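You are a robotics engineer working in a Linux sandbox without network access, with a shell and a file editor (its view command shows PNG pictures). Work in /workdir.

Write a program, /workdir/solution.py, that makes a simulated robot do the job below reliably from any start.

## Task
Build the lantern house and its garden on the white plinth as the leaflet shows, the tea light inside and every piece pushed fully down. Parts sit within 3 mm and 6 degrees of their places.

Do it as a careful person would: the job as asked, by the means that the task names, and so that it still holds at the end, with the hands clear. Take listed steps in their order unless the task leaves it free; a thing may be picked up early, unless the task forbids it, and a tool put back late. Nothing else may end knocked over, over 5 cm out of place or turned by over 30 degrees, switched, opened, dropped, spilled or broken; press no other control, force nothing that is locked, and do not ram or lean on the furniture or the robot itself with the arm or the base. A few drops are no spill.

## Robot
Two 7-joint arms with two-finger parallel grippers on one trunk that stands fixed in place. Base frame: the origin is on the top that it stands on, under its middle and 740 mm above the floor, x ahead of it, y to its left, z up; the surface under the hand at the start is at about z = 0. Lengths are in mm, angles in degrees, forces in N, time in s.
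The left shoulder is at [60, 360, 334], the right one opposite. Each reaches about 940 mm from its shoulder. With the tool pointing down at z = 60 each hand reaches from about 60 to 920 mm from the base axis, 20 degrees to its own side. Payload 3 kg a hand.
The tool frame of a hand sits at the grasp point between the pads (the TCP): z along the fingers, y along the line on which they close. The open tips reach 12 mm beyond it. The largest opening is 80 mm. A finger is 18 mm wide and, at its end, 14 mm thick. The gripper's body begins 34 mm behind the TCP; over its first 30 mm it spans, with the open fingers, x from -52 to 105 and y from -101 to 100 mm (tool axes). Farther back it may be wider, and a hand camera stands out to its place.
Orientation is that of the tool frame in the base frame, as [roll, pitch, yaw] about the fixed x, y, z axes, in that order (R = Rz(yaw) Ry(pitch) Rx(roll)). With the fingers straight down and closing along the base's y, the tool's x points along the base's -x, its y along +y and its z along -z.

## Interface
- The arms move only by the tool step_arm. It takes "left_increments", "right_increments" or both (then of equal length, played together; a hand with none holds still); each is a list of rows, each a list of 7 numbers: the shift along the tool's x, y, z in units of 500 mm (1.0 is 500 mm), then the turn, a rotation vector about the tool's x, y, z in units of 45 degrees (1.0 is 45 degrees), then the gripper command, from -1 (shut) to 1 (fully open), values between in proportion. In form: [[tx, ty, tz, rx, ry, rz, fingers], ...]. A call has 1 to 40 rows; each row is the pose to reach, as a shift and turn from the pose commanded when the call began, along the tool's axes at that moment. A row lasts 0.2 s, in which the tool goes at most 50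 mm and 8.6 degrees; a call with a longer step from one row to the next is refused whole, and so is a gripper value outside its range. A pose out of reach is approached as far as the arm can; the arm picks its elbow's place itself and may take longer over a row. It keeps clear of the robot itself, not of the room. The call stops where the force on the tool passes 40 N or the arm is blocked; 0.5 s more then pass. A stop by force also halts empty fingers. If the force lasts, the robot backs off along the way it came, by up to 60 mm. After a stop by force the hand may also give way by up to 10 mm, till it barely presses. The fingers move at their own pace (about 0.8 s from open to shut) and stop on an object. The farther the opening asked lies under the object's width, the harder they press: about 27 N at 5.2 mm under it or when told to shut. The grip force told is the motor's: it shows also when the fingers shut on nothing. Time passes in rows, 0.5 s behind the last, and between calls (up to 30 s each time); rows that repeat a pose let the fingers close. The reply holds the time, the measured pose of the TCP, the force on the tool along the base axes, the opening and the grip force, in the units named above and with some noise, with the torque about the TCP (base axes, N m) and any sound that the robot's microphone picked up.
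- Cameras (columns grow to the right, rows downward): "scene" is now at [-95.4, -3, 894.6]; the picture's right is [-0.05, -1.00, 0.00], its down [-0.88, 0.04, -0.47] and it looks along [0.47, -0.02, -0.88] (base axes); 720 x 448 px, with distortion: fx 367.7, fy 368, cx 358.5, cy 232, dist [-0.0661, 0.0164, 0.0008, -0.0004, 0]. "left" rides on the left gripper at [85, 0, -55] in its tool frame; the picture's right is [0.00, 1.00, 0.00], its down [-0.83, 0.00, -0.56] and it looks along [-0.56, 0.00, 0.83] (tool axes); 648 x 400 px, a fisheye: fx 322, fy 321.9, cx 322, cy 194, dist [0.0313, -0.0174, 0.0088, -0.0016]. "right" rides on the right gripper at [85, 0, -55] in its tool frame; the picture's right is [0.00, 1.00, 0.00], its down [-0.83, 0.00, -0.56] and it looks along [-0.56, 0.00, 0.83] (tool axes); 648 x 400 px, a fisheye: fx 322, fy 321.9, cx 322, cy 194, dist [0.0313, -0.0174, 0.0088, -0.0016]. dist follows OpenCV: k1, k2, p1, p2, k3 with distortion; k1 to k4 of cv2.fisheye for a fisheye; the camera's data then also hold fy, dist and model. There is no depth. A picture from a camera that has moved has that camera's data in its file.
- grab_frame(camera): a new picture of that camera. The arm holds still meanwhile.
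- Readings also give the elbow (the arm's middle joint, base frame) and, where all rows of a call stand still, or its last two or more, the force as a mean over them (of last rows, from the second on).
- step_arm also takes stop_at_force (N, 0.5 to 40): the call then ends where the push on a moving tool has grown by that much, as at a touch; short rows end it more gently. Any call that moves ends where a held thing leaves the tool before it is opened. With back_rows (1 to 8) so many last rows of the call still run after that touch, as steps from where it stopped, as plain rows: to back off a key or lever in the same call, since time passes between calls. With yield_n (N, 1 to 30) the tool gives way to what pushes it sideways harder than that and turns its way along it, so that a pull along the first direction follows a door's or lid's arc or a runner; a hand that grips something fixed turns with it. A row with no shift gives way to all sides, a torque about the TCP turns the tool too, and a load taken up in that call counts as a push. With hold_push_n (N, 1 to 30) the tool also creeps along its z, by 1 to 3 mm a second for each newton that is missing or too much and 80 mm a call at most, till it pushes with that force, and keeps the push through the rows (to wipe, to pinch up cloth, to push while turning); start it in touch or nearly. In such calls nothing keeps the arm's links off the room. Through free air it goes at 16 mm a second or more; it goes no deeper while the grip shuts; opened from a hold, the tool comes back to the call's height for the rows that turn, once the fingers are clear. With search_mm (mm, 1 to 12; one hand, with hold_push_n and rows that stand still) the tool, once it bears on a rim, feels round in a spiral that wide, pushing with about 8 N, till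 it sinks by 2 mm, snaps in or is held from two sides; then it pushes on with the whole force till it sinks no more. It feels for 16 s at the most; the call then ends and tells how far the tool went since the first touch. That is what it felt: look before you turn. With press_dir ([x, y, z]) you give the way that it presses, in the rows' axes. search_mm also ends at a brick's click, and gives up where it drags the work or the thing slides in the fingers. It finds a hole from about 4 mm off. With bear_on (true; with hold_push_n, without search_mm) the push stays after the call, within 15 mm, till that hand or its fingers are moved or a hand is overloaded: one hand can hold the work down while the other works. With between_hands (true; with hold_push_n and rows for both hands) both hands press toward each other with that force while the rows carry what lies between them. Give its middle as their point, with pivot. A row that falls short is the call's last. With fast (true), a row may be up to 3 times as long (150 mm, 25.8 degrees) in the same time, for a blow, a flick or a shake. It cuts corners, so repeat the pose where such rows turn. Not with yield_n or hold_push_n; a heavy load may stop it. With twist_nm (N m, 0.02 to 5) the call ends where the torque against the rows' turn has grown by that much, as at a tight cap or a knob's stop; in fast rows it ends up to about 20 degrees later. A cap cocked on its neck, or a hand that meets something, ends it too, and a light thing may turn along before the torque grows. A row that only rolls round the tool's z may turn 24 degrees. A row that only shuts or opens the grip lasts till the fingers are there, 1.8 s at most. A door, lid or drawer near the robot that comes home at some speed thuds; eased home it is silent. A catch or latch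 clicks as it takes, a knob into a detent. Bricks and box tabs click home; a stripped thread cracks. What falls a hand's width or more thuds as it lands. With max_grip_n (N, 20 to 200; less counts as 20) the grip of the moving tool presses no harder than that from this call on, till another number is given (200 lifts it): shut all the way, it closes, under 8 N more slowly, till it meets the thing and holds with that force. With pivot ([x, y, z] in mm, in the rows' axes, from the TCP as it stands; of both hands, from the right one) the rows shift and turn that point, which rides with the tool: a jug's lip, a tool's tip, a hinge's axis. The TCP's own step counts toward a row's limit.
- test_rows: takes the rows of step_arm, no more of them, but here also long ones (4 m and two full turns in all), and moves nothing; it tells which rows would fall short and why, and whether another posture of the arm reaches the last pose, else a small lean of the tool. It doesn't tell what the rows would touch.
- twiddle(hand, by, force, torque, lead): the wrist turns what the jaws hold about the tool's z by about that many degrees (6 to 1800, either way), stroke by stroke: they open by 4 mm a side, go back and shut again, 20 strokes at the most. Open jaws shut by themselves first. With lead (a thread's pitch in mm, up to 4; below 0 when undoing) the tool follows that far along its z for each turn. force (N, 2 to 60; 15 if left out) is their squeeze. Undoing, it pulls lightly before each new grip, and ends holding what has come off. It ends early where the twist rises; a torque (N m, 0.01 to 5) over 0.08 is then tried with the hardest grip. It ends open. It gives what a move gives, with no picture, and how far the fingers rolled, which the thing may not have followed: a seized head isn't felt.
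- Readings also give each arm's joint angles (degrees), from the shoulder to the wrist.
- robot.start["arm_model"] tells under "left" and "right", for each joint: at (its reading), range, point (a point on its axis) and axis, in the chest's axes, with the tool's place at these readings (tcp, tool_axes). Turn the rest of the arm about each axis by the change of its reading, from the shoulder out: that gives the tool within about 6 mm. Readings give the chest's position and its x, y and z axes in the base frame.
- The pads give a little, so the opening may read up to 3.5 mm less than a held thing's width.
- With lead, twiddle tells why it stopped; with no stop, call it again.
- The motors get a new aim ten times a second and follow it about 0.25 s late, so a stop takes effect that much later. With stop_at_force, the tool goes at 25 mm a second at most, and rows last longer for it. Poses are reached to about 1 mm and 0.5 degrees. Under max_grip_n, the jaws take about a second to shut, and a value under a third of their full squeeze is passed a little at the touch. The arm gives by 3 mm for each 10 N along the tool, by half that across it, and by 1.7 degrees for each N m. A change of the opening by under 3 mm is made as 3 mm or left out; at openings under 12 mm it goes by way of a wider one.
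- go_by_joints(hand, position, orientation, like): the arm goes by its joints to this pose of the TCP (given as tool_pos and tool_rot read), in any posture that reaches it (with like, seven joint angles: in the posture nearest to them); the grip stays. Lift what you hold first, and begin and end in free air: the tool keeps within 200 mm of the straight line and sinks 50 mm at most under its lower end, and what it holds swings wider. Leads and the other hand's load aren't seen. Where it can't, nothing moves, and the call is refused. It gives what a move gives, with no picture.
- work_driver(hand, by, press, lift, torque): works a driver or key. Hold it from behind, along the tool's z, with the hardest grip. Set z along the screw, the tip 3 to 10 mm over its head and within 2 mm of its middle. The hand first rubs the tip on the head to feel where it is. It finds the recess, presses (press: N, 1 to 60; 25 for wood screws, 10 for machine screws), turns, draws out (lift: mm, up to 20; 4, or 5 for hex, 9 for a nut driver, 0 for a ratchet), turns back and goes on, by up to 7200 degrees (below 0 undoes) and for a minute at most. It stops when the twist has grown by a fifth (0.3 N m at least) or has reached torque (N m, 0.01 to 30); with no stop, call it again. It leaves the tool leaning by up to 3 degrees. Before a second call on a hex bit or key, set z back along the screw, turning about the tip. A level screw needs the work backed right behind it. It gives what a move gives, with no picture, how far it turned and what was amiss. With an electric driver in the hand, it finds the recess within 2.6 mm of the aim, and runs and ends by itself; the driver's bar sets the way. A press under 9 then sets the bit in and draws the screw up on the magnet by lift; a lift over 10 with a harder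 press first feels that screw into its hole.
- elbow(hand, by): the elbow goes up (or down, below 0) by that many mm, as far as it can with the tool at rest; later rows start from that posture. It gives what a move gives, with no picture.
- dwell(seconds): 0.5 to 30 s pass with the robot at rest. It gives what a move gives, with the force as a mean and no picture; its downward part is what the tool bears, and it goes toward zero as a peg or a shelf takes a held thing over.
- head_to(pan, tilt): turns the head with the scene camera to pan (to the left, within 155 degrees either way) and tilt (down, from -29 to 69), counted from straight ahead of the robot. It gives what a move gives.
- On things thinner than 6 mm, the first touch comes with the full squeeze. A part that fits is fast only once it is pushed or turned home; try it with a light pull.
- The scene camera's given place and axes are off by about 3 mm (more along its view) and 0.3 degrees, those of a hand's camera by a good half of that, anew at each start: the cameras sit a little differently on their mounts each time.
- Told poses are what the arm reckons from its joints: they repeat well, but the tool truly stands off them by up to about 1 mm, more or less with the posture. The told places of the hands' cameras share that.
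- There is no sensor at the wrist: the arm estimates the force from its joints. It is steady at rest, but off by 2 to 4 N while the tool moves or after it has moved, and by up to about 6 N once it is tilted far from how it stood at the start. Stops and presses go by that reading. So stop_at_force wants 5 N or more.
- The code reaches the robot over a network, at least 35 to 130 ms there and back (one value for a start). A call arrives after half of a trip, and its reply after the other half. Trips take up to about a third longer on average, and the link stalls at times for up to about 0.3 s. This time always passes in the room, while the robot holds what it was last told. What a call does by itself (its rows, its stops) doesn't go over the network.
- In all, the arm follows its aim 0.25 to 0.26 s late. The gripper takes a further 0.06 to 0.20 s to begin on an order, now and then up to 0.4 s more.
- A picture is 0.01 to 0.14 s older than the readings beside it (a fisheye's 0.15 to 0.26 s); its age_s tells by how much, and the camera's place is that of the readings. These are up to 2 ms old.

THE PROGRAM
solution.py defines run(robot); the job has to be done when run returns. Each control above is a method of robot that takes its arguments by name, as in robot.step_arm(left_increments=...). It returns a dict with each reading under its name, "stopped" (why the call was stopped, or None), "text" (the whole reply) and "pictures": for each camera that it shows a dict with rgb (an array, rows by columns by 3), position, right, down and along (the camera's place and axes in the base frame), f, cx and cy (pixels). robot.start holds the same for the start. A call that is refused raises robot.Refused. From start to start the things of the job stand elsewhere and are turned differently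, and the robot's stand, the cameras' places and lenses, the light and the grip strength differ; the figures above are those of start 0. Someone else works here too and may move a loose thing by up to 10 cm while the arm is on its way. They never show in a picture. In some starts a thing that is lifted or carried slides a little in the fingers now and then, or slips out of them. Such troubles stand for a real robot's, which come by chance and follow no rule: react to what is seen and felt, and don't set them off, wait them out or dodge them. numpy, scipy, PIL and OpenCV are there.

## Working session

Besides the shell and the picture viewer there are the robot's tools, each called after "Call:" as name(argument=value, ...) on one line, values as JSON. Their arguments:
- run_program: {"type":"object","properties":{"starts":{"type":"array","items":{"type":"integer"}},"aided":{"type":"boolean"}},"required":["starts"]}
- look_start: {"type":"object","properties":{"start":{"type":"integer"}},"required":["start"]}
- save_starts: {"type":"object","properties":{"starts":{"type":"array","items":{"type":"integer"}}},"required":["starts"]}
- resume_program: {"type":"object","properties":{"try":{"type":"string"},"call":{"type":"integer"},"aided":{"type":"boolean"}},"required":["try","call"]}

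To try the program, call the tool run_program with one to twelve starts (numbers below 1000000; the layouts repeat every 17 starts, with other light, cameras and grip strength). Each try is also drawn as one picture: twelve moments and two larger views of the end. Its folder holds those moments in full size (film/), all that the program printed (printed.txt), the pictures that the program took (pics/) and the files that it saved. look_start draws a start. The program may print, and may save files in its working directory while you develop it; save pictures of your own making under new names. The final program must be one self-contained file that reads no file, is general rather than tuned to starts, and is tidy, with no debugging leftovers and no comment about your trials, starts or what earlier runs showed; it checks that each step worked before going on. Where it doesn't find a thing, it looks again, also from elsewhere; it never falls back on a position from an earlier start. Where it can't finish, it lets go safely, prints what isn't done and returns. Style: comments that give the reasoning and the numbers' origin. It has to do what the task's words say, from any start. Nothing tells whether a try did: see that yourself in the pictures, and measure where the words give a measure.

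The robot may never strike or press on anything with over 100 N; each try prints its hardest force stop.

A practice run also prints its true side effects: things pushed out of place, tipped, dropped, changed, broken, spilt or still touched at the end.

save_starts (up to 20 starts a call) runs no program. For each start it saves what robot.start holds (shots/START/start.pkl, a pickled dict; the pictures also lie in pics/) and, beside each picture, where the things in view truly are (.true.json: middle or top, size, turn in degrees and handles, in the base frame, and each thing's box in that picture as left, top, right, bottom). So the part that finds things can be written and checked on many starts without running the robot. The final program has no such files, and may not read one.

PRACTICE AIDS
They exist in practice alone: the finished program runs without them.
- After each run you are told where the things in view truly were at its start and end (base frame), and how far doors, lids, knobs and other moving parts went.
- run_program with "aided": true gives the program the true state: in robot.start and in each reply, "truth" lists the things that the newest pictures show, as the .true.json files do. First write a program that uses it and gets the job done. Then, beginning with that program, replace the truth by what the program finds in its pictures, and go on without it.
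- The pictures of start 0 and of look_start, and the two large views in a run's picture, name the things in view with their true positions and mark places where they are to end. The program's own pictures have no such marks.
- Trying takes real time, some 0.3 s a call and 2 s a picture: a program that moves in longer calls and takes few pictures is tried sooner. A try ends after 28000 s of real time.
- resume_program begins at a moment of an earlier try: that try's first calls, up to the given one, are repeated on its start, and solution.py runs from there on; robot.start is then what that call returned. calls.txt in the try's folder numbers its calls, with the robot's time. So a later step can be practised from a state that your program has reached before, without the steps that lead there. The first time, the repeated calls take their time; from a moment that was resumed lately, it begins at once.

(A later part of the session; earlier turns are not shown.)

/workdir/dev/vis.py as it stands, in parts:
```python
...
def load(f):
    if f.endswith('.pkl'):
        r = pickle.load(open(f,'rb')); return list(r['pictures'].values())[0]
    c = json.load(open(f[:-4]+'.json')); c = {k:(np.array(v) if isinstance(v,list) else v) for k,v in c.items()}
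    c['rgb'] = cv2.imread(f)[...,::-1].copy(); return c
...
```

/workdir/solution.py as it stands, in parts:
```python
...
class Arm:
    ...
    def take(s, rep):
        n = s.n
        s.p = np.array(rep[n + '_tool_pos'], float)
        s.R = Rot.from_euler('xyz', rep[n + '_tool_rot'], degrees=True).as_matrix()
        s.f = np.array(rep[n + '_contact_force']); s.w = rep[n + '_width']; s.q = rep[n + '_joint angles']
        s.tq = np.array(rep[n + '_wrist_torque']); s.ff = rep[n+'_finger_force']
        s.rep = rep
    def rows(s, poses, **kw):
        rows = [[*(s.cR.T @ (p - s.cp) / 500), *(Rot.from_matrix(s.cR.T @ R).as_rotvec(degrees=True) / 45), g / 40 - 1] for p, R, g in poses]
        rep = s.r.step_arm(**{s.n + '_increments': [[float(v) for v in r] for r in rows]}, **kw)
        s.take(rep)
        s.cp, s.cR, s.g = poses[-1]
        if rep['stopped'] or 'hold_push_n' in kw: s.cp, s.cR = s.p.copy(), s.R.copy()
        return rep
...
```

View /workdir/pics/a.png

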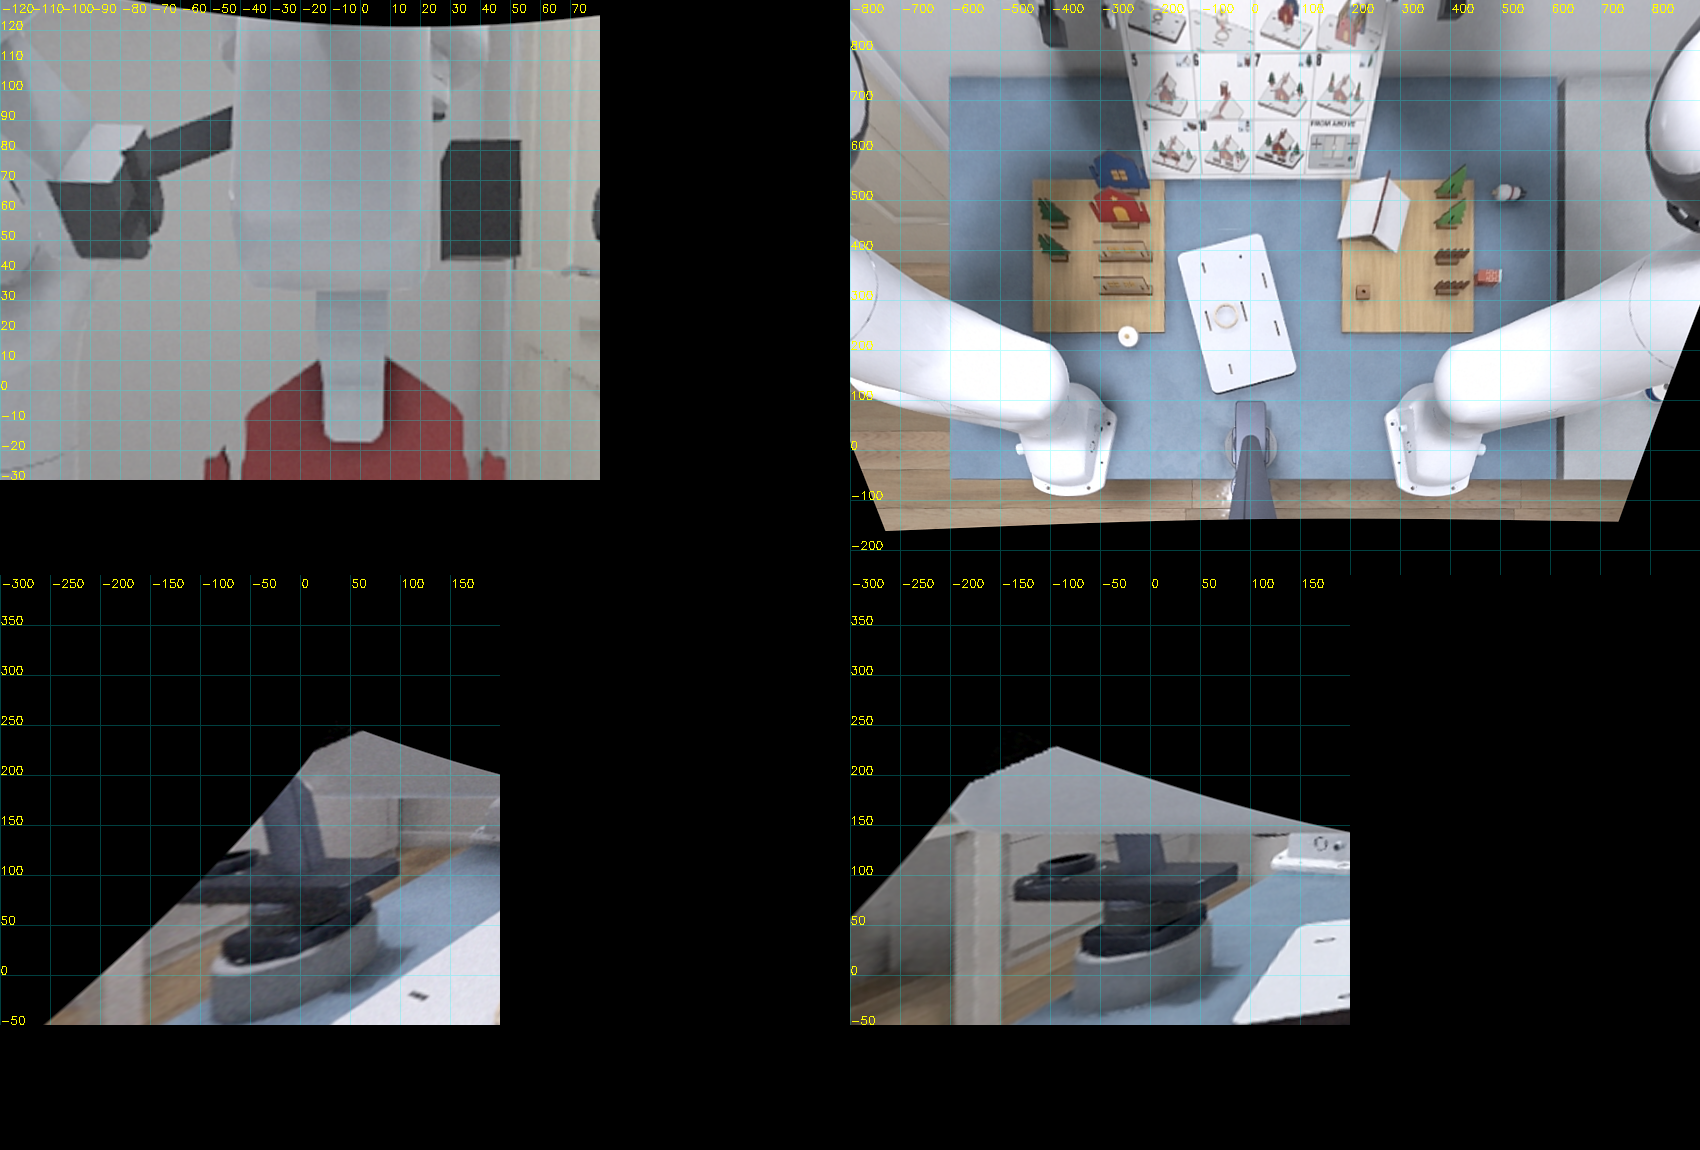

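```bash
cd /workdir && cat > dev/a_head.py <<'EOF'
"""Builds the lantern house and its garden on the plinth, in the leaflet's order."""
import itertools

import cv2
import numpy as np
from scipy.spatial import cKDTree
from scipy.spatial.transform import Rotation


class Trouble(Exception):
    """A step did not work; the caller looks again and retries, or gives up."""


# ---------------------------------------------------------------------------
# Poses: 4 x 4 matrices, in mm and degrees
# ---------------------------------------------------------------------------

def pose(x=0.0, y=0.0, z=0.0, roll=0.0, pitch=0.0, yaw=0.0):
    result = np.eye(4)
    result[:3, :3] = Rotation.from_euler("xyz", [roll, pitch, yaw], degrees=True).as_matrix()
    result[:3, 3] = x, y, z
    return result


def frame(origin, z_axis, x_towards):
    """The pose at origin with this z axis and its x as near to x_towards as can be."""
    result = np.eye(4)
    result[:3, 2] = unit(z_axis)
    result[:3, 1] = unit(np.cross(z_axis, x_towards))
    result[:3, 0] = np.cross(result[:3, 1], result[:3, 2])
    result[:3, 3] = origin
    return result


def twist(step):
    """The pose for a shift and a rotation vector (six numbers)."""
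    result = np.eye(4)
    result[:3, :3] = Rotation.from_rotvec(step[3:], degrees=True).as_matrix()
    result[:3, 3] = step[:3]
    return result


def between(start, end):
    """The shift and rotation vector, in start's axes, that lead from start to end."""
    change = inverse(start) @ end
    return np.r_[change[:3, 3], Rotation.from_matrix(change[:3, :3]).as_rotvec(degrees=True)]


def apart(start, end):
    """Distance and angle between two poses."""
    step = between(start, end)
    return norm(step[:3]), norm(step[3:])


def apply(transform, points):
    """Transforms points (n x 3) by one pose or by a stack of poses."""
    return np.asarray(points) @ np.swapaxes(transform[..., :3, :3], -1, -2) + transform[..., None, :3, 3]


def spot(transform, point):
    return transform[:3, :3] @ point + transform[:3, 3]


def raised(transform, height):
    return pose(z=height) @ transform


def heading(transform):
    return np.degrees(np.arctan2(transform[1, 0], transform[0, 0]))


def lean(transform):
    """The angle between a pose's z axis and the vertical."""
    return np.degrees(np.arccos(np.clip(transform[2, 2], -1, 1)))


def unit(vectors):
    return vectors / (norm(vectors, axis=-1, keepdims=True) + 1e-12)


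inverse, norm = np.linalg.inv, np.linalg.norm
DOWN = pose(pitch=180)  # the tool with its fingers straight down
EOF
cat > dev/d_motion.py <<'EOF'


# ---------------------------------------------------------------------------
# The arms: kinematics, clearance and motion
# ---------------------------------------------------------------------------

def hand_boxes(opening):
    """The hand as boxes (low corner, high corner) in the tool frame.

    The outer bounds are the gripper's stated ones; how they split into body,
    side box and camera is measured in a side view of the hand.
    """
    half = opening / 2
    return np.array([
        [[-9.5, half, -8], [9.5, half + 15, 12]], [[-9.5, -half - 15, -8], [9.5, -half, 12]],      # tips
        [[-10.5, half + 2, -34], [10.5, half + 27, -8]], [[-10.5, -half - 27, -34], [10.5, -half - 2, -8]],
        [[-22, -102, -104], [22, 102, -34]],     # body
        [[-52, -22, -86], [-22, 22, -40]],       # box on the body's back
        [[62, -22, -90], [112, 22, -36]],        # camera
        [[22, -12, -106], [90, 12, -62]],        # its bracket
        [[-62, -62, -160], [62, 62, -104]]], float)  # flange and its knob


def box_gap(boxes, points):
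    """The least distance from any of the points to any of the boxes; below 0 inside one."""
    if len(points) == 0:
        return np.inf
    beyond = np.maximum(boxes[:, None, 0] - points, points - boxes[:, None, 1])
    return (norm(np.maximum(beyond, 0), axis=-1) + np.minimum(beyond.max(-1), 0)).min()


def box_points(boxes, spacing):
    """Points on the surfaces of boxes."""
    clouds = []
    for low, high in np.asarray(boxes, float):
        steps = [np.linspace(a, b, int(np.ceil((b - a) / spacing)) + 1) for a, b in zip(low, high)]
        grid = np.stack(np.meshgrid(*steps), -1).reshape(-1, 3)
        clouds.append(grid[((grid == low) | (grid == high)).any(1)])
    return np.vstack(clouds)


# The head's foot, bracket and mast, as the hand cameras see them from the side.
MAST = box_points([[[-60, -60, 0], [60, 60, 60]], [[-140, -48, 60], [82, 48, 112]],
                   [[-80, -35, 112], [25, 35, 400]], [[-170, -60, 400], [-10, 60, 950]]], 12)


class Chain:
    """Kinematics of one arm, for many postures at once, from robot.start["arm_model"]."""

    def __init__(self, model, chest):
        self.at = np.array(model["at"])
        self.low, self.high = np.array(model["range"]).T
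        self.point = apply(chest, model["point"])
        self.axis = unit(np.array(model["axis"]) @ chest[:3, :3].T)
        self.tool = chest @ frame(model["tcp"], np.array(model["tool_axes"][2]), model["tool_axes"][0])
        self.skew = np.cross(np.eye(3), self.axis[:, None])
        # The links as balls (link, centre, radius). The forearm's slim half runs on the arm's outer side.
        shoulder, _, upper, elbow, wrist, _, flange = self.point
        outer = self.axis[5] * np.sign(shoulder[1])
        back = self.axis[4] * np.sign(self.axis[4] @ (elbow - wrist))
        balls = [(0, shoulder - [0, 0, drop], radius) for drop, radius in ((290, 85), (230, 75), (170, 68), (100, 72))]
        balls += [(0, shoulder + side * self.axis[1], 68) for side in (-65, 0, 65)]
        balls += [(2, shoulder + share * (upper - shoulder), 68) for share in (0.3, 0.55, 0.8)]
        balls += [(3, elbow + side * self.axis[3], 65) for side in (-50, 50)]
        balls += [(4, wrist + along * back + out * outer, radius) for along, out, radius in (
            (320, 0, 62), (230, 0, 62), (150, 50, 55), (75, 85, 48), (0, 75, 58), (0, 0, 55))]
        balls += [(5, flange - up * self.tool[:3, 2], 55) for up in (55, 100, 140)]
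        self.ball_link, self.ball_centre, self.ball_radius = (np.array(column) for column in zip(*balls))

    def links(self, postures):
        """How each link has moved from the model's posture (n x 7 x 4 x 4)."""
        angle = np.radians(np.atleast_2d(postures) - self.at)[..., None, None]
        turn = np.eye(3) + np.sin(angle) * self.skew + (1 - np.cos(angle)) * (self.skew @ self.skew)
        links = np.zeros(turn.shape[:2] + (4, 4))
        links[..., :3, :3], links[..., 3, 3] = turn, 1
        links[..., :3, 3] = self.point - (turn @ self.point[..., None])[..., 0]
        for joint in range(1, 7):
            links[:, joint] = links[:, joint - 1] @ links[:, joint]
        return links

    def tools(self, postures):
        return self.links(postures)[:, 6] @ self.tool

    def balls(self, postures):
        links = self.links(postures)[:, self.ball_link]
        return (links[..., :3, :3] @ self.ball_centre[..., None])[..., 0] + links[..., :3, 3]

    def solve(self, goal, postures, rounds):
        """Damped least squares from each posture; gives the postures and which of them reach the goal."""
        for _ in range(rounds):
            links = self.links(postures)
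            tools = links[:, 6] @ self.tool
            axes = (links[..., :3, :3] @ self.axis[..., None])[..., 0]
            points = (links[..., :3, :3] @ self.point[..., None])[..., 0] + links[..., :3, 3]
            # 300 mm of shift weigh as much as a radian of turn.
            jacobian = np.concatenate([np.cross(axes, tools[:, None, :3, 3] - points) / 300, axes], -1)
            turn = Rotation.from_matrix(goal[:3, :3] @ np.swapaxes(tools[:, :3, :3], 1, 2)).as_rotvec()
            error = np.c_[(goal[:3, 3] - tools[:, :3, 3]) / 300, turn]
            if np.abs(error).max() < 1e-4:
                break
            for _ in range(2):  # the second pass does without the joints that press on a limit
                square = np.swapaxes(jacobian, 1, 2) @ jacobian + 1e-3 * np.eye(6)
                step = np.degrees(jacobian @ np.linalg.solve(square, error[..., None]))[..., 0]
                jacobian = jacobian * ~(((postures <= self.low + 1) & (step < 0))
                                        | ((postures >= self.high - 1) & (step > 0)))[..., None]
            step /= np.maximum(1, np.abs(step).max(1, keepdims=True) / 25)
            postures = np.clip(postures + step, self.low + 1, self.high - 1)
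        return postures, norm(error, axis=1) < 2e-3

    def strain(self, postures):
        """A cost that grows near joint limits, with a stretched arm and with a twisted one."""
        room = np.minimum(postures - self.low, self.high - postures)
        return (np.exp(-room / 7).sum(1) * 6 + np.exp(-(postures[:, 3] - 30) / 10) * 4
                + (postures[:, 2] / 90) ** 2 + (postures[:, 4] / 140) ** 2)


class Arm:
    """One arm: its readings, what it holds, and moves that keep clear of what the room holds."""

    def __init__(self, robot, name, room):
        self.robot, self.name, self.room = robot, name, room
        axes = np.array(robot.start["chest axes"])
        self.chain = Chain(robot.start["arm_model"][name], frame(robot.start["chest position"], axes[2], axes[0]))
        self.side = np.sign(self.chain.point[0, 1])
        self.other = None
        self.load = None       # the thing in the fingers
        self.hold = None       # its pose in the tool frame
        self.random = np.random.default_rng(0)
        self.read(robot.start)
        self.opening = self.width  # as commanded

    def read(self, reply):
        self.reply = reply
        self.tool = pose(*reply[self.name + "_tool_pos"], *reply[self.name + "_tool_rot"])
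        self.posture = np.array(reply[self.name + "_joint angles"])
        self.force = np.array(reply[self.name + "_contact_force"])
        self.width = reply[self.name + "_width"]

    def call(self, control, **arguments):
        try:
            reply = control(**arguments)
        except self.robot.Refused as refusal:
            raise Trouble(f"the {self.name} arm refused a move ({refusal})") from refusal
        self.read(reply)
        self.other.read(reply)
        return reply["stopped"]

    # Straight moves

    def follow(self, goals, **options):
        """One row per pose; gives the reason if the call was stopped."""
        rows = [[*(between(self.tool, goal) / [500, 500, 500, 45, 45, 45]).tolist(), float(self.opening / 40 - 1)]
                for goal in goals]
        return self.call(self.robot.step_arm, **{self.name + "_increments": rows}, **options)

    def line(self, goal, pace=25.0, **options):
        """A straight move of at most pace mm and 6 degrees a row."""
        distance, angle = apart(self.tool, goal)
        count = int(min(39, max(distance / pace, angle / 6))) + 1
        step = between(self.tool, goal)
        return self.follow([self.tool @ twist(step * (i + 1) / count) for i in range(count)], **options)

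    def move(self, goal, pace=25.0):
        """A straight move through free air, checked."""
        stopped = self.line(goal, pace)
        distance, angle = apart(self.tool, goal)
        if stopped or distance > 6 or angle > 3:
            raise Trouble(f"the {self.name} arm did not arrive ({stopped or 'out of reach'})")

    def settle(self, goal, point=(0, 0, 0), within=0.2):
        """Corrects until this point of the tool frame is where the goal wants it."""
        for _ in range(5):
            if norm(spot(goal, point) - spot(self.tool, point)) < within and apart(self.tool, goal)[1] < 0.3:
                break
            self.follow([goal, goal])

    def fingers(self, opening, **options):
        self.opening = float(np.clip(opening, 0, 80))
        self.follow([self.tool], **options)

    # Planned moves

    def clearance(self, postures):
        """The free distance round hand, load and links in each posture."""
        chain, other = self.chain, self.other
        hand = apply(chain.tools(postures), self.outline())
        balls = chain.balls(postures)
        tree = cKDTree(np.vstack([self.room.points(), apply(other.tool, other.outline())]))
        moving = chain.ball_link >= 2
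        gaps = [tree.query(hand, distance_upper_bound=60)[0].min(1), self.room.inside(hand).min(1),
                (tree.query(balls[:, moving], distance_upper_bound=130)[0] - chain.ball_radius[moving]).min(1),
                (self.room.inside(balls[:, moving]) - chain.ball_radius[moving]).min(1)]
        theirs = other.chain.balls(other.posture)
        gaps.append((distances(balls, theirs) - chain.ball_radius[:, None] - other.chain.ball_radius).min((1, 2)))
        gaps.append((distances(hand, theirs) - other.chain.ball_radius).min((1, 2)))
        trunk = chain.ball_link <= 2
        gaps.append((distances(hand, balls[:, trunk]) - chain.ball_radius[trunk]).min((1, 2)))
        return np.min(gaps, 0)

    def outline(self):
        """Points on the hand and its load, in the tool frame."""
        points = box_points(hand_boxes(self.width), 30)
        return points if self.load is None else np.vstack([points, apply(self.hold, self.load.shape.sparse)])

    def best_posture(self, goals, margin=6.0):
        """(cost, posture at the first pose) for running straight through these poses, or None."""
        chain = self.chain
        reach = goals[-1][:3, 3] - chain.point[0]
        seeds = [np.degrees(np.arctan2(reach[1], reach[0])) * chain.axis[0, 2], 10, 0, 125, 0, 50, -45]
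        seeds = seeds + self.random.normal(size=(48, 7)) * [45, 30, 45, 20, 55, 25, 90]
        seeds[0] = self.posture
        # The last pose is the tightest, so the postures are found there and followed back.
        postures, reached = chain.solve(goals[-1], np.clip(seeds, chain.low, chain.high), 30)
        postures, costs = postures[reached], np.zeros(reached.sum())
        for goal in goals[::-1]:
            if len(postures) == 0:
                return None
            before = postures
            postures, reached = chain.solve(goal, postures, 8)
            gap = self.clearance(postures)
            costs = np.maximum(costs, chain.strain(postures) + np.abs(postures - before).max(1) / 60)
            fit = reached & (gap > (margin if goal is goals[0] else -np.inf)) & self.links_clear(postures)
            postures, costs = postures[fit], costs[fit]
        if len(postures) == 0:
            return None
        costs += np.abs(postures - self.posture).max(1) / 150
        return costs.min(), postures[costs.argmin()]

    def links_clear(self, postures):
        """Whether the links behind the hand keep 15 mm from the room and the other arm."""
        chain, other = self.chain, self.other
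        moving = chain.ball_link >= 2
        balls, radius = chain.balls(postures)[:, moving], chain.ball_radius[moving]
        near = np.minimum(cKDTree(self.room.points()).query(balls)[0], self.room.inside(balls))
        near = np.minimum(near, (distances(balls, other.chain.balls(other.posture)) - other.chain.ball_radius).min(2))
        return (near - radius).min(1) > 15

    def route(self, goal):
        """Postures that lead to the goal posture along free, straight lines in joint space."""
        start = self.posture
        ends = np.array([start, goal])
        end_gap, end_place = self.clearance(ends), self.chain.tools(ends)[:, :3, 3]

        def free(postures):
            # 35 mm of room on the way; near an end no more than that end itself has.
            away = distances(self.chain.tools(postures)[:, :3, 3], end_place)
            return self.clearance(postures) > np.minimum(35, (0.75 * np.minimum(end_gap, 50) - 1 + away / 8).min(1))

        def open_way(a, b):
            way = np.linspace(a, b, int(np.abs(a - b).max() / 2.5) + 3)
            return free(way[2::6]).all() and free(way).all()

        if open_way(start, goal):
            return [goal]
        from_start, to_goal = [], []
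        for spread in (12, 25, 45):
            vias = start + self.random.random((120, 1)) * (goal - start) + self.random.normal(size=(120, 7)) * spread
            vias = np.clip(vias, self.chain.low + 5, self.chain.high - 5)
            vias = vias[free(vias)]
            for via in vias[np.argsort(norm(vias - start, axis=1) + norm(vias - goal, axis=1))][:25]:
                first, second = open_way(start, via), open_way(via, goal)
                if first and second:
                    return [via, goal]
                from_start += [via] * int(first)
                to_goal += [via] * int(second)
            pairs = sorted(itertools.product(from_start, to_goal), key=lambda pair: norm(pair[0] - pair[1]))
            for first, second in pairs[:40]:
                if open_way(first, second):
                    return [first, second, goal]
        raise Trouble(f"the {self.name} arm finds no free way")

    def swing(self, posture):
        """Goes by the joints, in pieces whose bow stays well inside what go_by_joints allows."""
        places = self.chain.tools(np.linspace(self.posture, posture, 13))[:, :3, 3]
        bow = norm(places - np.linspace(places[0], places[-1], 13), axis=1).max()
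        if bow > 130 or places[:, 2].min() < places[[0, -1], 2].min() - 30:
            self.swing((self.posture + posture) / 2)
            self.swing(posture)
            return
        goal = self.chain.tools(posture)[0]
        angles = Rotation.from_matrix(goal[:3, :3]).as_euler("xyz", degrees=True)
        stopped = self.call(self.robot.go_by_joints, hand=self.name, position=goal[:3, 3].tolist(),
                            orientation=angles.tolist(), like=posture.tolist())
        if stopped:
            raise Trouble(f"the {self.name} arm was stopped on its way ({stopped})")

    def travel(self, posture):
        for via in self.route(posture):
            self.swing(via)

    def reach(self, goals):
        """Goes to the first pose, in a posture from which it can run straight through the others."""
        best = self.best_posture(goals)
        if best is None:
            raise Trouble(f"the {self.name} arm cannot reach there")
        self.travel(best[1])


def distances(first, second):
    """All distances between two sets of points (... x n x m)."""
    squares = (first ** 2).sum(-1)[..., None] + (second ** 2).sum(-1)[..., None, :]
    return np.sqrt(np.maximum(squares - 2 * first @ np.swapaxes(second, -1, -2), 0))
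EOF
cat > dev/x_aid.py <<'EOF'

import sys, pickle, time
np.set_printoptions(precision=2, suppress=True, linewidth=200)
class AidRoom:
    def __init__(s, truth):
        s.t = truth; P = [MAST]
        for t in truth:
            T = pose(*t['centre'], yaw=t['yaw']); h = np.array(t['size']) / 2
            if 'leaflet' in t['name']:
                u, v = np.meshgrid(np.linspace(-210, 210, 30), np.linspace(0, 1, 25))
                P.append(apply(T, np.c_[u.ravel(), -96.5 + v.ravel() * 165, -133 + v.ravel() * 265])); s.wall = t['centre'][0] + 115
            else: P.append(apply(T, box_points([[-h, h]], 12)))
        s.P = np.vstack(P)
    def points(s): return s.P
    def inside(s, p): return np.minimum(p[..., 2], s.wall - p[..., 0])
def arms(robot, room):
    L, R = Arm(robot, 'left', room), Arm(robot, 'right', room); L.other, R.other = R, L
    return L, R
def extra(rep):
    return [l for l in rep['text'].split('\n') if not l.startswith(('left', 'right', 'chest', 'head', 'time'))]
def show(a, tag, goal=None):
    print(tag, a.name[0], 't', a.reply['time'], 'p', a.tool[:3, 3], '' if goal is None else f'err {between(goal, a.tool)}', 'f', a.force, 'w', a.width, 'q', a.posture.round().astype(int), extra(a.reply))
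def snap(a, tag, cam=None):
    rep = a.robot.grab_frame(camera=cam or a.name); rep['last'] = a.reply
    pickle.dump(rep, open(tag + '.pkl', 'wb')); return rep
MOUNT = frame([85, 0, -55], np.array([-0.5636, 0, 0.826]), [0, 1, 0])
def view(target, dist, yaw, pitch):
    T = pose(yaw=yaw, pitch=-pitch) @ DOWN
    T[:3, 3] = np.array(target) - spot(T @ MOUNT, [0, 0, dist]); return T
EOF
cat > dev/e3.py <<'EOF'
def run(robot):
    sys.stdout = open('log.txt', 'w')
    L, R = arms(robot, AidRoom(robot.start['truth']))
    def go(a, goals, tag=''):
        t = time.process_time(); b = a.best_posture(goals); t1 = time.process_time()
        if b is None: print('UNREACHABLE', tag); return False
        r = a.route(b[1]); t2 = time.process_time()
        for v in r: a.swing(v)
        print('cost %.1f' % b[0], 'dq', np.abs(a.posture - b[1]).max().round(1), len(r), 'cpu %.2f %.2f' % (t1 - t, t2 - t1), end=' '); show(a, tag, goals[0]); return True
    go(L, [pose(380, 480, 300) @ DOWN])
    for tag, t, d, yaw, pitch in [('chim0', [305,-235,30], 170, 90, 20), ('chim1', [305,-235,30], 190, -90, 20), ('snow0', [354,-231,42], 170, -90, 25),
                          ('roof0', [440,-210,40], 230, -90, 25), ('roof1', [440,-210,40], 230, 0, -30)]:
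        if go(R, [view(t, d, yaw, pitch)], tag): snap(R, tag)
    go(R, [pose(380, -480, 300) @ DOWN])
    def showpart(A, B, name, x, y, yaw, z, op=30, turns=(0,)):
        G = pose(x, y, z, yaw=yaw) @ DOWN
        A.fingers(op)
        if not go(A, [raised(G, 120), G], name): return
        A.move(G); show(A, ' at', G)
        for i in range(3): A.follow([G, G]); show(A, '  corr', G)
        A.fingers(0); show(A, ' shut', G)
        A.line(raised(G, 20), 5); A.move(raised(G, 120))
        for k in turns:
            go(A, [pose(370, 110 * A.side, 240, yaw=k) @ DOWN]); snap(A, name + str(k), B.name)
        snap(A, name + '_own')
        go(A, [raised(G, 120), G]); A.move(raised(G, 15)); A.settle(raised(G, 15)); A.line(G, 3, stop_at_force=12); show(A, ' back', G)
        A.fingers(op); A.move(raised(G, 120))
    go(R, [view([370, 110, 205], 240, 90, 40)])
    showpart(L, R, 'wall', 317.7, 343.3, -86, 54)
    showpart(L, R, 'dark', 374, 477, -86, 66)
    showpart(L, R, 'blue', 512, 356.3, -86, 108)
    go(L, [pose(380, 480, 300) @ DOWN]); go(R, [pose(380, -400, 300) @ DOWN])
    L.fingers(80); go(L, [view([370, -110, 210], 240, -90, 50)])
    showpart(R, L, 'pale', 440, -335, 90, 74)
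    showpart(R, L, 'fence', 310, -335, 90, 44)
    showpart(R, L, 'roof', 440, -210, 0, 73, 20, (0, -90))
    showpart(R, L, 'chimh', 305, -235, 0, 48, 50, (0, -90))
    showpart(R, L, 'snowh', 354, -231, 0, 72, 50)
EOF
cat dev/a_head.py dev/d_motion.py dev/x_aid.py dev/e3.py > solution.py
```

```text
(no output)
```

Call:
run_program(starts=[5], aided=true)

```text
start 5: the program crashed; ended at 30 s after 18 calls; force stops 0; side effects: none; picture: runs/005_start5/film.png
truly, at the start (base frame, mm): house plinth middle [305.0, 58.0, 11.0], turned -161.0 degrees; battery tea light middle [228.0, 333.0, 24.0], turned 11.0 degrees; door gable middle [447.0, 352.0, 62.0], turned -86.0 degrees; window gable middle [512.0, 356.0, 62.0], turned -86.0 degrees; side wall middle [318.0, 343.0, 36.0], turned -86.0 degrees; dark fir half middle [374.0, 477.0, 47.0], turned -86.0 degrees; pale fir half middle [440.0, -335.0, 48.0], turned -90.0 degrees; picket fence middle [310.0, -335.0, 28.0], turned -90.0 degrees; side wall middle [383.0, 348.0, 36.0], turned -86.0 degrees; dark fir half middle [439.0, 482.0, 47.0], turned -86.0 degrees; pale fir half middle [500.0, -335.0, 48.0], turned -90.0 degrees; picket fence middle [370.0, -335.0, 28.0], turned -90.0 degrees; house roof middle [440.0, -210.0, 41.0], turned -90.0 degrees; brick chimney middle [305.0, -235.0, 30.0], turned -90.0 degrees; wooden snowman middle [354.0, -231.0, 42.0], turned -38.0 degrees; house leaflet middle [630.0, 45.0, 133.0], turned -90.0 degrees
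truly, at the end (base frame, mm): house plinth middle [305.0, 58.0, 11.0], turned -161.0 degrees; battery tea light middle [228.0, 333.0, 24.0], turned 11.0 degrees; door gable middle [447.0, 352.0, 62.0], turned -86.0 degrees; window gable middle [512.0, 356.0, 62.0], turned -86.0 degrees; side wall middle [318.0, 343.0, 36.0], turned -86.0 degrees; dark fir half middle [374.0, 477.0, 47.0], turned -86.0 degrees; pale fir half middle [440.0, -335.0, 48.0], turned -90.0 degrees; picket fence middle [310.0, -335.0, 28.0], turned -90.0 degrees; side wall middle [383.0, 348.0, 36.0], turned -86.0 degrees; dark fir half middle [439.0, 482.0, 47.0], turned -86.0 degrees; pale fir half middle [500.0, -335.0, 48.0], turned -90.0 degrees; picket fence middle [370.0, -335.0, 28.0], turned -90.0 degrees; house roof middle [440.0, -210.0, 41.0], turned -90.0 degrees; brick chimney middle [305.0, -235.0, 30.0], turned -90.0 degrees; wooden snowman middle [354.0, -231.0, 42.0], turned -38.0 degrees; parts board middle [384.0, 403.0, 10.0], turned -86.0 degrees
Traceback (most recent call last):
  File "solution.py", line 223, in call
    reply = control(**arguments)
Refused: it found no way there; nothing moved

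The above exception was the direct cause of the following exception:

Traceback (most recent call last):
  File "solution.py", line 442, in run
    showpart(L, R, 'wall', 317.7, 343.3, -86, 54)
    ~~~~~~~~^^^^^^^^^^^^^^^^^^^^^^^^^^^^^^^^^^^^^
  File "solution.py", line 431, in showpart
    if not go(A, [raised(G, 120), G], name): return
           ~~^^^^^^^^^^^^^^^^^^^^^^^^^^^^^^
  File "solution.py", line 421, in go
    for v in r: a.swing(v)
                ~~~~~~~^^^
  File "solution.py", line 364, in swing
    stopped = self.call(self.robot.go_by_joints, hand=self.name, position=goal[:3, 3].tolist(),
  File "solution.py", line 225, in call
    raise Trouble(f"the {self.name} arm refused a move ({refusal})") from refusal
<run_path>.Trouble: the left arm refused a move (it found no way there; nothing moved)
```

```bash
cd /workdir; grep -v corr runs/005*/log.txt | cut -c1-230 | head -70; grep corr runs/005*/log.txt | cut -c1-100 | head -12
```

```text
cost 0.7 dq 0.5 1 cpu 0.03 0.01  l t 1.6 p [379.3 479.8 299.2] err [ 0.7 -0.2  0.8  0.1 -0.3 -0.2] f [-1.2  0.2  0.7] w 80.0 q [-14 -36  -7 158  -4  58 -17] []
cost 4.5 dq 4.9 2 cpu 0.02 0.09 chim0 r t 6.8 p [ 305.3 -273.7  106.4] err [-0.58 -0.3   0.4   0.2   0.1  -0.  ] f [-1.9  0.1  0.5] w 80.0 q [ -47   13   39  155 -145  -21   48] []
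cost 3.4 dq 2.6 1 cpu 0.03 0.03 chim1 r t 13.9 p [ 305.1 -179.6  118.2] err [-0.2   0.1   0.12  0.1   0.    0.  ] f [-3.2  1.7 -0.1] w 80.0 q [ 120  -48  -86  158  -67   73 -178] []
cost 1.7 dq 1.9 1 cpu 0.03 0.01 snow0 r t 15.1 p [ 354.5 -185.4  114.7] err [-0.21  0.5   0.27  0.2  -0.1   0.  ] f [-3.5  1.1 -1.6] w 80.0 q [ 126  -48  -92  150  -68   79 -181] []
cost 2.2 dq 0.7 1 cpu 0.03 0.01 roof0 r t 16.6 p [ 439.8 -112.2  143.4] err [ 0.31 -0.2  -0.06  0.3  -0.1   0.  ] f [-1.6  1.  -1.3] w 80.0 q [ 144  -49 -100  130  -64   84 -187] []
cost 1.3 dq 0.5 1 cpu 0.03 0.02 roof1 r t 23.0 p [ 469.3 -209.8  179.2] err [-0.41  0.2  -0.21 -0.25 -0.    0.09] f [-0.7  0.9  1.6] w 80.0 q [ 20  10  -4 127  10  71  11] []
cost 0.9 dq 0.7 1 cpu 0.03 0.01  r t 25.3 p [ 380.1 -480.3  300.2] err [-0.1 -0.3 -0.2  0.   0.1  0. ] f [-3.1 -0.1 -1. ] w 80.0 q [-19 -35  -2 157  -1  58 -20] []
cost 1.0 dq 0.8 1 cpu 0.03 0.01  r t 28.2 p [370.1 -20.4 282.5] err [-0.19 -0.1   0.06  0.06  0.2   0.08] f [-1.1  0.3  1.3] w 80.0 q [ 52 -19  -8 153  60  29 -96] []
```

```bash
cd /workdir && cat > dev/e4.py <<'EOF'
def run(robot):
    sys.stdout = open('log.txt', 'w')
    L, R = arms(robot, AidRoom(robot.start['truth']))
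    R.reach([pose(380, -480, 300) @ DOWN])
    for (x, y, z, yaw) in [(317.7, 343.3, 54, -86), (317.7, 343.3, 54, 94), (260, 345, 54, -90), (260, 345, 54, 90), (260, 295, 54, 90), (200, 400, 30, 0), (200, 400, 30, 180), (132, 231, 30, 120)]:
        L.reach([pose(380, 480, 300) @ DOWN])
        G = pose(x, y, z, yaw=yaw) @ DOWN
        b = L.best_posture([raised(G, 120), raised(G, 60), G])
        print('TARGET', x, y, z, yaw, b)
        if b is None: continue
        try:
            vias = L.route(b[1])
            for v in vias:
                try: L.swing(v); print(' direct ok')
                except Trouble as e:
                    print(' ', e)
                    for q in np.linspace(L.posture, v, 7)[1:]:
                        print('   try', q.round()); L.swing(q)
            show(L, ' there', raised(G, 120))
            print(robot.test_rows(left_increments=[[0, 0, k * 20 / 500, 0, 0, 0, 1] for k in range(1, 7)])['text'][:500])
            L.line(raised(G, 50)); show(L, ' low', raised(G, 50)); L.line(raised(G, 120)); show(L, ' up', raised(G, 120))
        except Trouble as e: print(' ', e)
EOF
cat dev/a_head.py dev/d_motion.py dev/x_aid.py dev/e4.py > solution.py
```

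```text
(no output)
```

Call:
run_program(starts=[5], aided=true)

```text
start 5: the program ran to its end; ended at 11 s after 9 calls; force stops 0; side effects: none; picture: runs/006_start5/film.png
truly, at the start (base frame, mm): house plinth middle [305.0, 58.0, 11.0], turned -161.0 degrees; battery tea light middle [228.0, 333.0, 24.0], turned 11.0 degrees; door gable middle [447.0, 352.0, 62.0], turned -86.0 degrees; window gable middle [512.0, 356.0, 62.0], turned -86.0 degrees; side wall middle [318.0, 343.0, 36.0], turned -86.0 degrees; dark fir half middle [374.0, 477.0, 47.0], turned -86.0 degrees; pale fir half middle [440.0, -335.0, 48.0], turned -90.0 degrees; picket fence middle [310.0, -335.0, 28.0], turned -90.0 degrees; side wall middle [383.0, 348.0, 36.0], turned -86.0 degrees; dark fir half middle [439.0, 482.0, 47.0], turned -86.0 degrees; pale fir half middle [500.0, -335.0, 48.0], turned -90.0 degrees; picket fence middle [370.0, -335.0, 28.0], turned -90.0 degrees; house roof middle [440.0, -210.0, 41.0], turned -90.0 degrees; brick chimney middle [305.0, -235.0, 30.0], turned -90.0 degrees; wooden snowman middle [354.0, -231.0, 42.0], turned -38.0 degrees; house leaflet middle [630.0, 45.0, 133.0], turned -90.0 degrees
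truly, at the end (base frame, mm): house plinth middle [305.0, 58.0, 11.0], turned -161.0 degrees; battery tea light middle [228.0, 333.0, 24.0], turned 11.0 degrees; door gable middle [447.0, 352.0, 62.0], turned -86.0 degrees; window gable middle [512.0, 356.0, 62.0], turned -86.0 degrees; side wall middle [318.0, 343.0, 36.0], turned -86.0 degrees; dark fir half middle [374.0, 477.0, 47.0], turned -86.0 degrees; pale fir half middle [440.0, -335.0, 48.0], turned -90.0 degrees; picket fence middle [310.0, -335.0, 28.0], turned -90.0 degrees; side wall middle [383.0, 348.0, 36.0], turned -86.0 degrees; dark fir half middle [439.0, 482.0, 47.0], turned -86.0 degrees; pale fir half middle [500.0, -335.0, 48.0], turned -90.0 degrees; picket fence middle [370.0, -335.0, 28.0], turned -90.0 degrees; house roof middle [440.0, -210.0, 41.0], turned -90.0 degrees; brick chimney middle [305.0, -235.0, 30.0], turned -90.0 degrees; wooden snowman middle [354.0, -231.0, 42.0], turned -38.0 degrees; parts board middle [384.0, 403.0, 10.0], turned -86.0 degrees
```

```bash
cd /workdir; cat runs/006*/log.txt | cut -c1-300 | head -70
```

```text
TARGET 317.7 343.3 54 -86 None
TARGET 317.7 343.3 54 94 None
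TARGET 260 345 54 -90 None
TARGET 260 345 54 90 None
TARGET 260 295 54 90 None
TARGET 200 400 30 0 None
TARGET 200 400 30 180 None
TARGET 132 231 30 120 None
```

```bash
cd /workdir && cat > dev/t1.py <<'EOF'
import json
class Fake:
    def __init__(s, n):
        s.start = pickle.load(open(f'shots/{n}/start.pkl', 'rb')); s.start['truth'] = json.load(open(f'shots/{n}/pics/000_scene.true.json'))['things']
robot = Fake(5)
L, R = arms(robot, AidRoom(robot.start['truth']))
c = L.chain
for (x, y, z, yaw) in [(317.7, 343.3, 54, -86), (317.7, 343.3, 130, -86),(260, 345, 54, -90), (260, 345, 130, -90), (200, 400, 30, 0), (132, 231, 30, 120)]:
    G = pose(x, y, z, yaw=yaw) @ DOWN
    q, ok = c.solve(G, np.random.uniform(c.low, c.high, (400, 7)), 60)
    q = q[ok]; s = c.strain(q); o = np.argsort(s)
    print(x, y, z, ok.sum(), (L.clearance(q)>0).sum(), L.links_clear(q).sum())
    for i in o[[0, 10, 30]]: print('  ', q[i].round(), s[i].round(1), L.clearance(q[i:i+1]), L.links_clear(q[i:i+1]))
    seeds = [0, 10, 0, 125, 0, 50, -45] + L.random.normal(size=(48, 7)) * [45, 30, 45, 20, 55, 25, 90]
    print('  seeds', c.solve(G, np.clip(seeds, c.low, c.high), 30)[1].sum())
print(c.balls(q[0])[0], c.ball_link)
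EOF
cat dev/a_head.py dev/d_motion.py dev/x_aid.py dev/t1.py > /tmp/t.py; python3 /tmp/t.py
```

```text
317.7 343.3 54 208 159 159
   [  32.   19.  -41.  154. -132.  -17.   41.] 2.1 [2.23] [ True]
   [ -39.   22.   57.  158.  114.  -21. -186.] 2.9 [2.23] [ True]
   [  56.   29.  -66.  161. -103.  -27.   12.] 4.5 [2.23] [ True]
  seeds 39
317.7 343.3 130 34 34 34
   [  80.   20.  -89.  154. -139.  -32.   49.] 7.7 [54.62] [ True]
   [  68.    8.  -70.  151. -163.  -27.   77.] 9.7 [54.62] [ True]
   [ 120.   -8. -111.  151.  163.  -27.  118.] 16.1 [54.61] [ True]
  seeds 4
260 345 54 136 136 136
   [  20.   11.  -30.  163. -142.   -9.   44.] 2.9 [0.48] [ True]
   [  32.   10.  -48.  169. -118.   -9.   12.] 4.1 [0.48] [ True]
   [  39.   10.  -57.  172. -105.   -8.   -3.] 5.9 [0.48] [ True]
  seeds 12
260 345 130 62 62 62
   [ -68.  -12.   62.  162. -154.  -26.   60.] 6.4 [21.5] [ True]
   [ 116.   11. -120.  162. -157.  -25.   65.] 8.5 [22.84] [ True]
   [  88.  -23.  -69.  166.  135.  -31. -208.] 13.1 [17.42] [ True]
  seeds 5
200 400 30 203 0 203
   [  15.   13.  -10.  171.  146.    4. -141.] 5.4 [-45.08] [ True]
   [  24.   12.  -15.  172.  141.    5. -133.] 5.8 [-45.08] [ True]
   [  31.   13.  -20.  173.  138.    7. -127.] 6.4 [-45.08] [ True]
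  seeds 43
132 231 30 192 192 192
   [ 88.  13.  -8. 170. 148.   3.  52.] 5.2 [14.25] [ True]
   [  37.   13.    6.  170. -151.    3.  -46.] 5.3 [14.25] [ True]
   [105.  13. -19. 173. 138.   6.  69.] 6.1 [14.25] [ True]
  seeds 30
[[ 59.96 360.02  44.  ]
 [ 59.96 360.02 104.  ]
 [ 59.96 360.02 164.  ]
 [ 59.96 360.02 234.  ]
 [121.38 338.77 334.  ]
 [ 59.96 360.02 334.  ]
 [ -1.47 381.28 334.  ]
 [ 53.17 340.3  426.5 ]
 [ 47.48 323.88 503.58]
 [ 41.79 307.46 580.66]
 [ -8.71 212.15 621.42]
 [ 90.93 215.2  629.41]
 [ 49.03 137.12 554.84]
 [ 55.97 144.97 465.45]
 [ 24.67 185.06 385.99]
 [  4.23 214.78 311.5 ]
 [ 17.51 214.7  237.01]
 [ 73.69 165.02 237.01]
 [131.98 230.99 185.  ]
 [131.98 230.99 230.  ]
 [131.98 230.99 270.  ]] [0 0 0 0 0 0 0 2 2 2 3 3 4 4 4 4 4 4 5 5 5]
```

```bash
cd /workdir && cat > dev/e4.py <<'EOF'
def run(robot):
    sys.stdout = open('log.txt', 'w')
    L, R = arms(robot, AidRoom(robot.start['truth']))
    R.reach([pose(380, -480, 300) @ DOWN])
    for (x, y, z, yaw, up) in [(317.7, 343.3, 54, -86, 50), (317.7, 343.3, 54, 94, 60), (317.7, 343.3, 54, 94, 75), (260, 345, 54, -90, 60), (260, 345, 54, 90, 70), (260, 295, 54, 90, 60), (200, 400, 30, 180, 60), (132, 231, 30, 120, 60)]:
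        L.reach([pose(380, 480, 300) @ DOWN])
        G = pose(x, y, z, yaw=yaw) @ DOWN
        b = L.best_posture([raised(G, up), raised(G, up / 2), G])
        print('TARGET', x, y, z, yaw, up, b)
        if b is None: continue
        try:
            vias = L.route(b[1])
            for v in vias:
                try: L.swing(v)
                except Trouble as e:
                    print(' ', e)
                    for q in np.linspace(L.posture, v, 7)[1:]:
                        print('   try', q.round()); L.swing(q)
            show(L, f' there {len(vias)}', raised(G, up))
            print(robot.test_rows(left_increments=[[0, 0, k * up / 1500, 0, 0, 0, 1] for k in range(1, 4)])['text'][:500])
            L.line(raised(G, 30)); show(L, ' low', raised(G, 30)); L.line(raised(G, up)); show(L, ' up', raised(G, up))
        except Trouble as e: print(' ', e)
    print(robot.test_rows(left_increments=[[0, 0, -k * 40 / 500, 0, 0, 0, 1] for k in range(1, 5)]))
EOF
cat dev/a_head.py dev/d_motion.py dev/x_aid.py dev/e4.py > solution.py
```

```text
(no output)
```

Call:
run_program(starts=[5], aided=true)

```text
start 5: the program crashed; ended at 47 s after 32 calls; force stops 0; side effects: none; picture: runs/007_start5/film.png
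truly, at the start (base frame, mm): house plinth middle [305.0, 58.0, 11.0], turned -161.0 degrees; battery tea light middle [228.0, 333.0, 24.0], turned 11.0 degrees; door gable middle [447.0, 352.0, 62.0], turned -86.0 degrees; window gable middle [512.0, 356.0, 62.0], turned -86.0 degrees; side wall middle [318.0, 343.0, 36.0], turned -86.0 degrees; dark fir half middle [374.0, 477.0, 47.0], turned -86.0 degrees; pale fir half middle [440.0, -335.0, 48.0], turned -90.0 degrees; picket fence middle [310.0, -335.0, 28.0], turned -90.0 degrees; side wall middle [383.0, 348.0, 36.0], turned -86.0 degrees; dark fir half middle [439.0, 482.0, 47.0], turned -86.0 degrees; pale fir half middle [500.0, -335.0, 48.0], turned -90.0 degrees; picket fence middle [370.0, -335.0, 28.0], turned -90.0 degrees; house roof middle [440.0, -210.0, 41.0], turned -90.0 degrees; brick chimney middle [305.0, -235.0, 30.0], turned -90.0 degrees; wooden snowman middle [354.0, -231.0, 42.0], turned -38.0 degrees; house leaflet middle [630.0, 45.0, 133.0], turned -90.0 degrees
truly, at the end (base frame, mm): house plinth middle [305.0, 58.0, 11.0], turned -161.0 degrees; battery tea light middle [228.0, 333.0, 24.0], turned 11.0 degrees; door gable middle [447.0, 352.0, 62.0], turned -86.0 degrees; window gable middle [512.0, 356.0, 62.0], turned -86.0 degrees; side wall middle [318.0, 343.0, 36.0], turned -86.0 degrees; dark fir half middle [374.0, 477.0, 47.0], turned -86.0 degrees; pale fir half middle [440.0, -335.0, 48.0], turned -90.0 degrees; picket fence middle [310.0, -335.0, 28.0], turned -90.0 degrees; side wall middle [383.0, 348.0, 36.0], turned -86.0 degrees; dark fir half middle [439.0, 482.0, 47.0], turned -86.0 degrees; pale fir half middle [500.0, -335.0, 48.0], turned -90.0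 degrees; picket fence middle [370.0, -335.0, 28.0], turned -90.0 degrees; house roof middle [440.0, -210.0, 41.0], turned -90.0 degrees; brick chimney middle [305.0, -235.0, 30.0], turned -90.0 degrees; wooden snowman middle [354.0, -231.0, 42.0], turned -38.0 degrees; parts board middle [384.0, 403.0, 10.0], turned -86.0 degrees
Traceback (most recent call last):
  File "solution.py", line 223, in call
    reply = control(**arguments)
Refused: it found no way there; nothing moved

The above exception was the direct cause of the following exception:

Traceback (most recent call last):
  File "solution.py", line 419, in run
    L.reach([pose(380, 480, 300) @ DOWN])
    ~~~~~~~^^^^^^^^^^^^^^^^^^^^^^^^^^^^^^
  File "solution.py", line 378, in reach
    self.travel(best[1])
    ~~~~~~~~~~~^^^^^^^^^
  File "solution.py", line 371, in travel
    self.swing(via)
    ~~~~~~~~~~^^^^^
  File "solution.py", line 364, in swing
    stopped = self.call(self.robot.go_by_joints, hand=self.name, position=goal[:3, 3].tolist(),
  File "solution.py", line 225, in call
    raise Trouble(f"the {self.name} arm refused a move ({refusal})") from refusal
<run_path>.Trouble: the left arm refused a move (it found no way there; nothing moved)
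```

```bash
cd /workdir; cat runs/007*/log.txt | cut -c1-400 | head -70
```

```text
TARGET 317.7 343.3 54 -86 50 (np.float64(7.124298810145319), array([  71.07,   23.74,  -80.66,  156.4 , -127.65,  -30.12,   36.97]))
  the left arm refused a move (it found no way there; nothing moved)
   try [ -3. -32. -18. 159. -20.  45. -11.]
   try [  8. -27. -29. 161. -36.  33.  -5.]
   try [ 19. -23. -40. 163. -51.  20.   2.]
   try [ 29. -19. -52. 165. -67.   7.   8.]
   try [ 40. -14. -63. 167. -82.  -6.  14.]
  the left arm refused a move (it found no way there; nothing moved)
TARGET 317.7 343.3 54 94 60 (np.float64(6.438311796542943), array([  62.61,   12.5 ,  -67.11,  152.01, -152.54,  -25.63, -115.13]))
 there 2 l t 15.9 p [317.5 342.9 114. ] err [0.39 0.23 0.   0.3  0.1  0.2 ] f [-0.5 -0.3 -1.1] w 80.0 q [  67   14  -73  153 -148  -26 -121] []
every row is in reach
 low l t 17.0 p [317.6 343.5  83.9] err [-0.21  0.09  0.1  -0.4  -0.2  -0.4 ] f [-1.8  0.   2.2] w 80.0 q [  52   18  -60  154 -138  -23 -132] []
 up l t 18.0 p [317.3 344.  113.9] err [-0.73  0.35  0.1   0.1  -0.1   0.  ] f [-0.5  0.  -1.3] w 80.0 q [  66   14  -72  153 -148  -26 -120] []
TARGET 317.7 343.3 54 94 75 (np.float64(8.075994657291453), array([-101.1 ,  -17.67,   93.88,  153.5 , -143.34,  -30.48, -125.73]))
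 there 2 l t 30.4 p [317.5 343.2 128.7] err [ 0.09  0.21  0.3   0.2   0.2  -0.1 ] f [-0.5 -0.8  0.8] w 80.0 q [-101  -18   94  154 -143  -30 -126] []
every row is in reach
 low l t 31.7 p [317.6 343.4  84.2] err [-0.11  0.09 -0.2  -0.3  -0.4   0.3 ] f [-1.  -0.1 -0.3] w 80.0 q [-123  -20  114  155 -132  -24 -139] []
 up l t 32.7 p [317.3 343.6 129.1] err [-0.33  0.38 -0.1  -0.3   0.3  -0.3 ] f [-1.8  0.2 -1.3] w 80.0 q [-102  -18   94  154 -143  -31 -126] []
TARGET 260 345 54 -90 60 (np.float64(7.250597994947783), array([  95.16,   16.6 , -104.86,  165.  , -139.1 ,  -24.95,   41.52]))
 there 2 l t 44.5 p [259.5 345.2 114.2] err [ 0.2 -0.5 -0.2  0.   0.   0.1] f [ 0.1 -0.9 -1.1] w 80.0 q [  96   16 -105  165 -140  -25   43] []
left hand would fall short: row 1, 2, 3 (row 1: the arm would meet the robot's body; short by 16.0 mm and 0.0 degrees; no clear posture reaches the last pose from here; it does with the tool turned by [0.0, 15.0, 0.0] degrees about the base axes)
 low l t 45.4 p [259.9 345.  109.8] err [  0.   -0.1 -25.8   0.    0.    0.1] f [-0.4 -0.4  0.5] w 80.0 q [  93   15 -102  165 -140  -24   42] []
 up l t 46.2 p [260.  345.3 114.2] err [ 0.3  0.  -0.2  0.   0.   0.1] f [-0.8 -0.8 -1.2] w 80.0 q [  96   16 -105  165 -140  -25   43] []
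```

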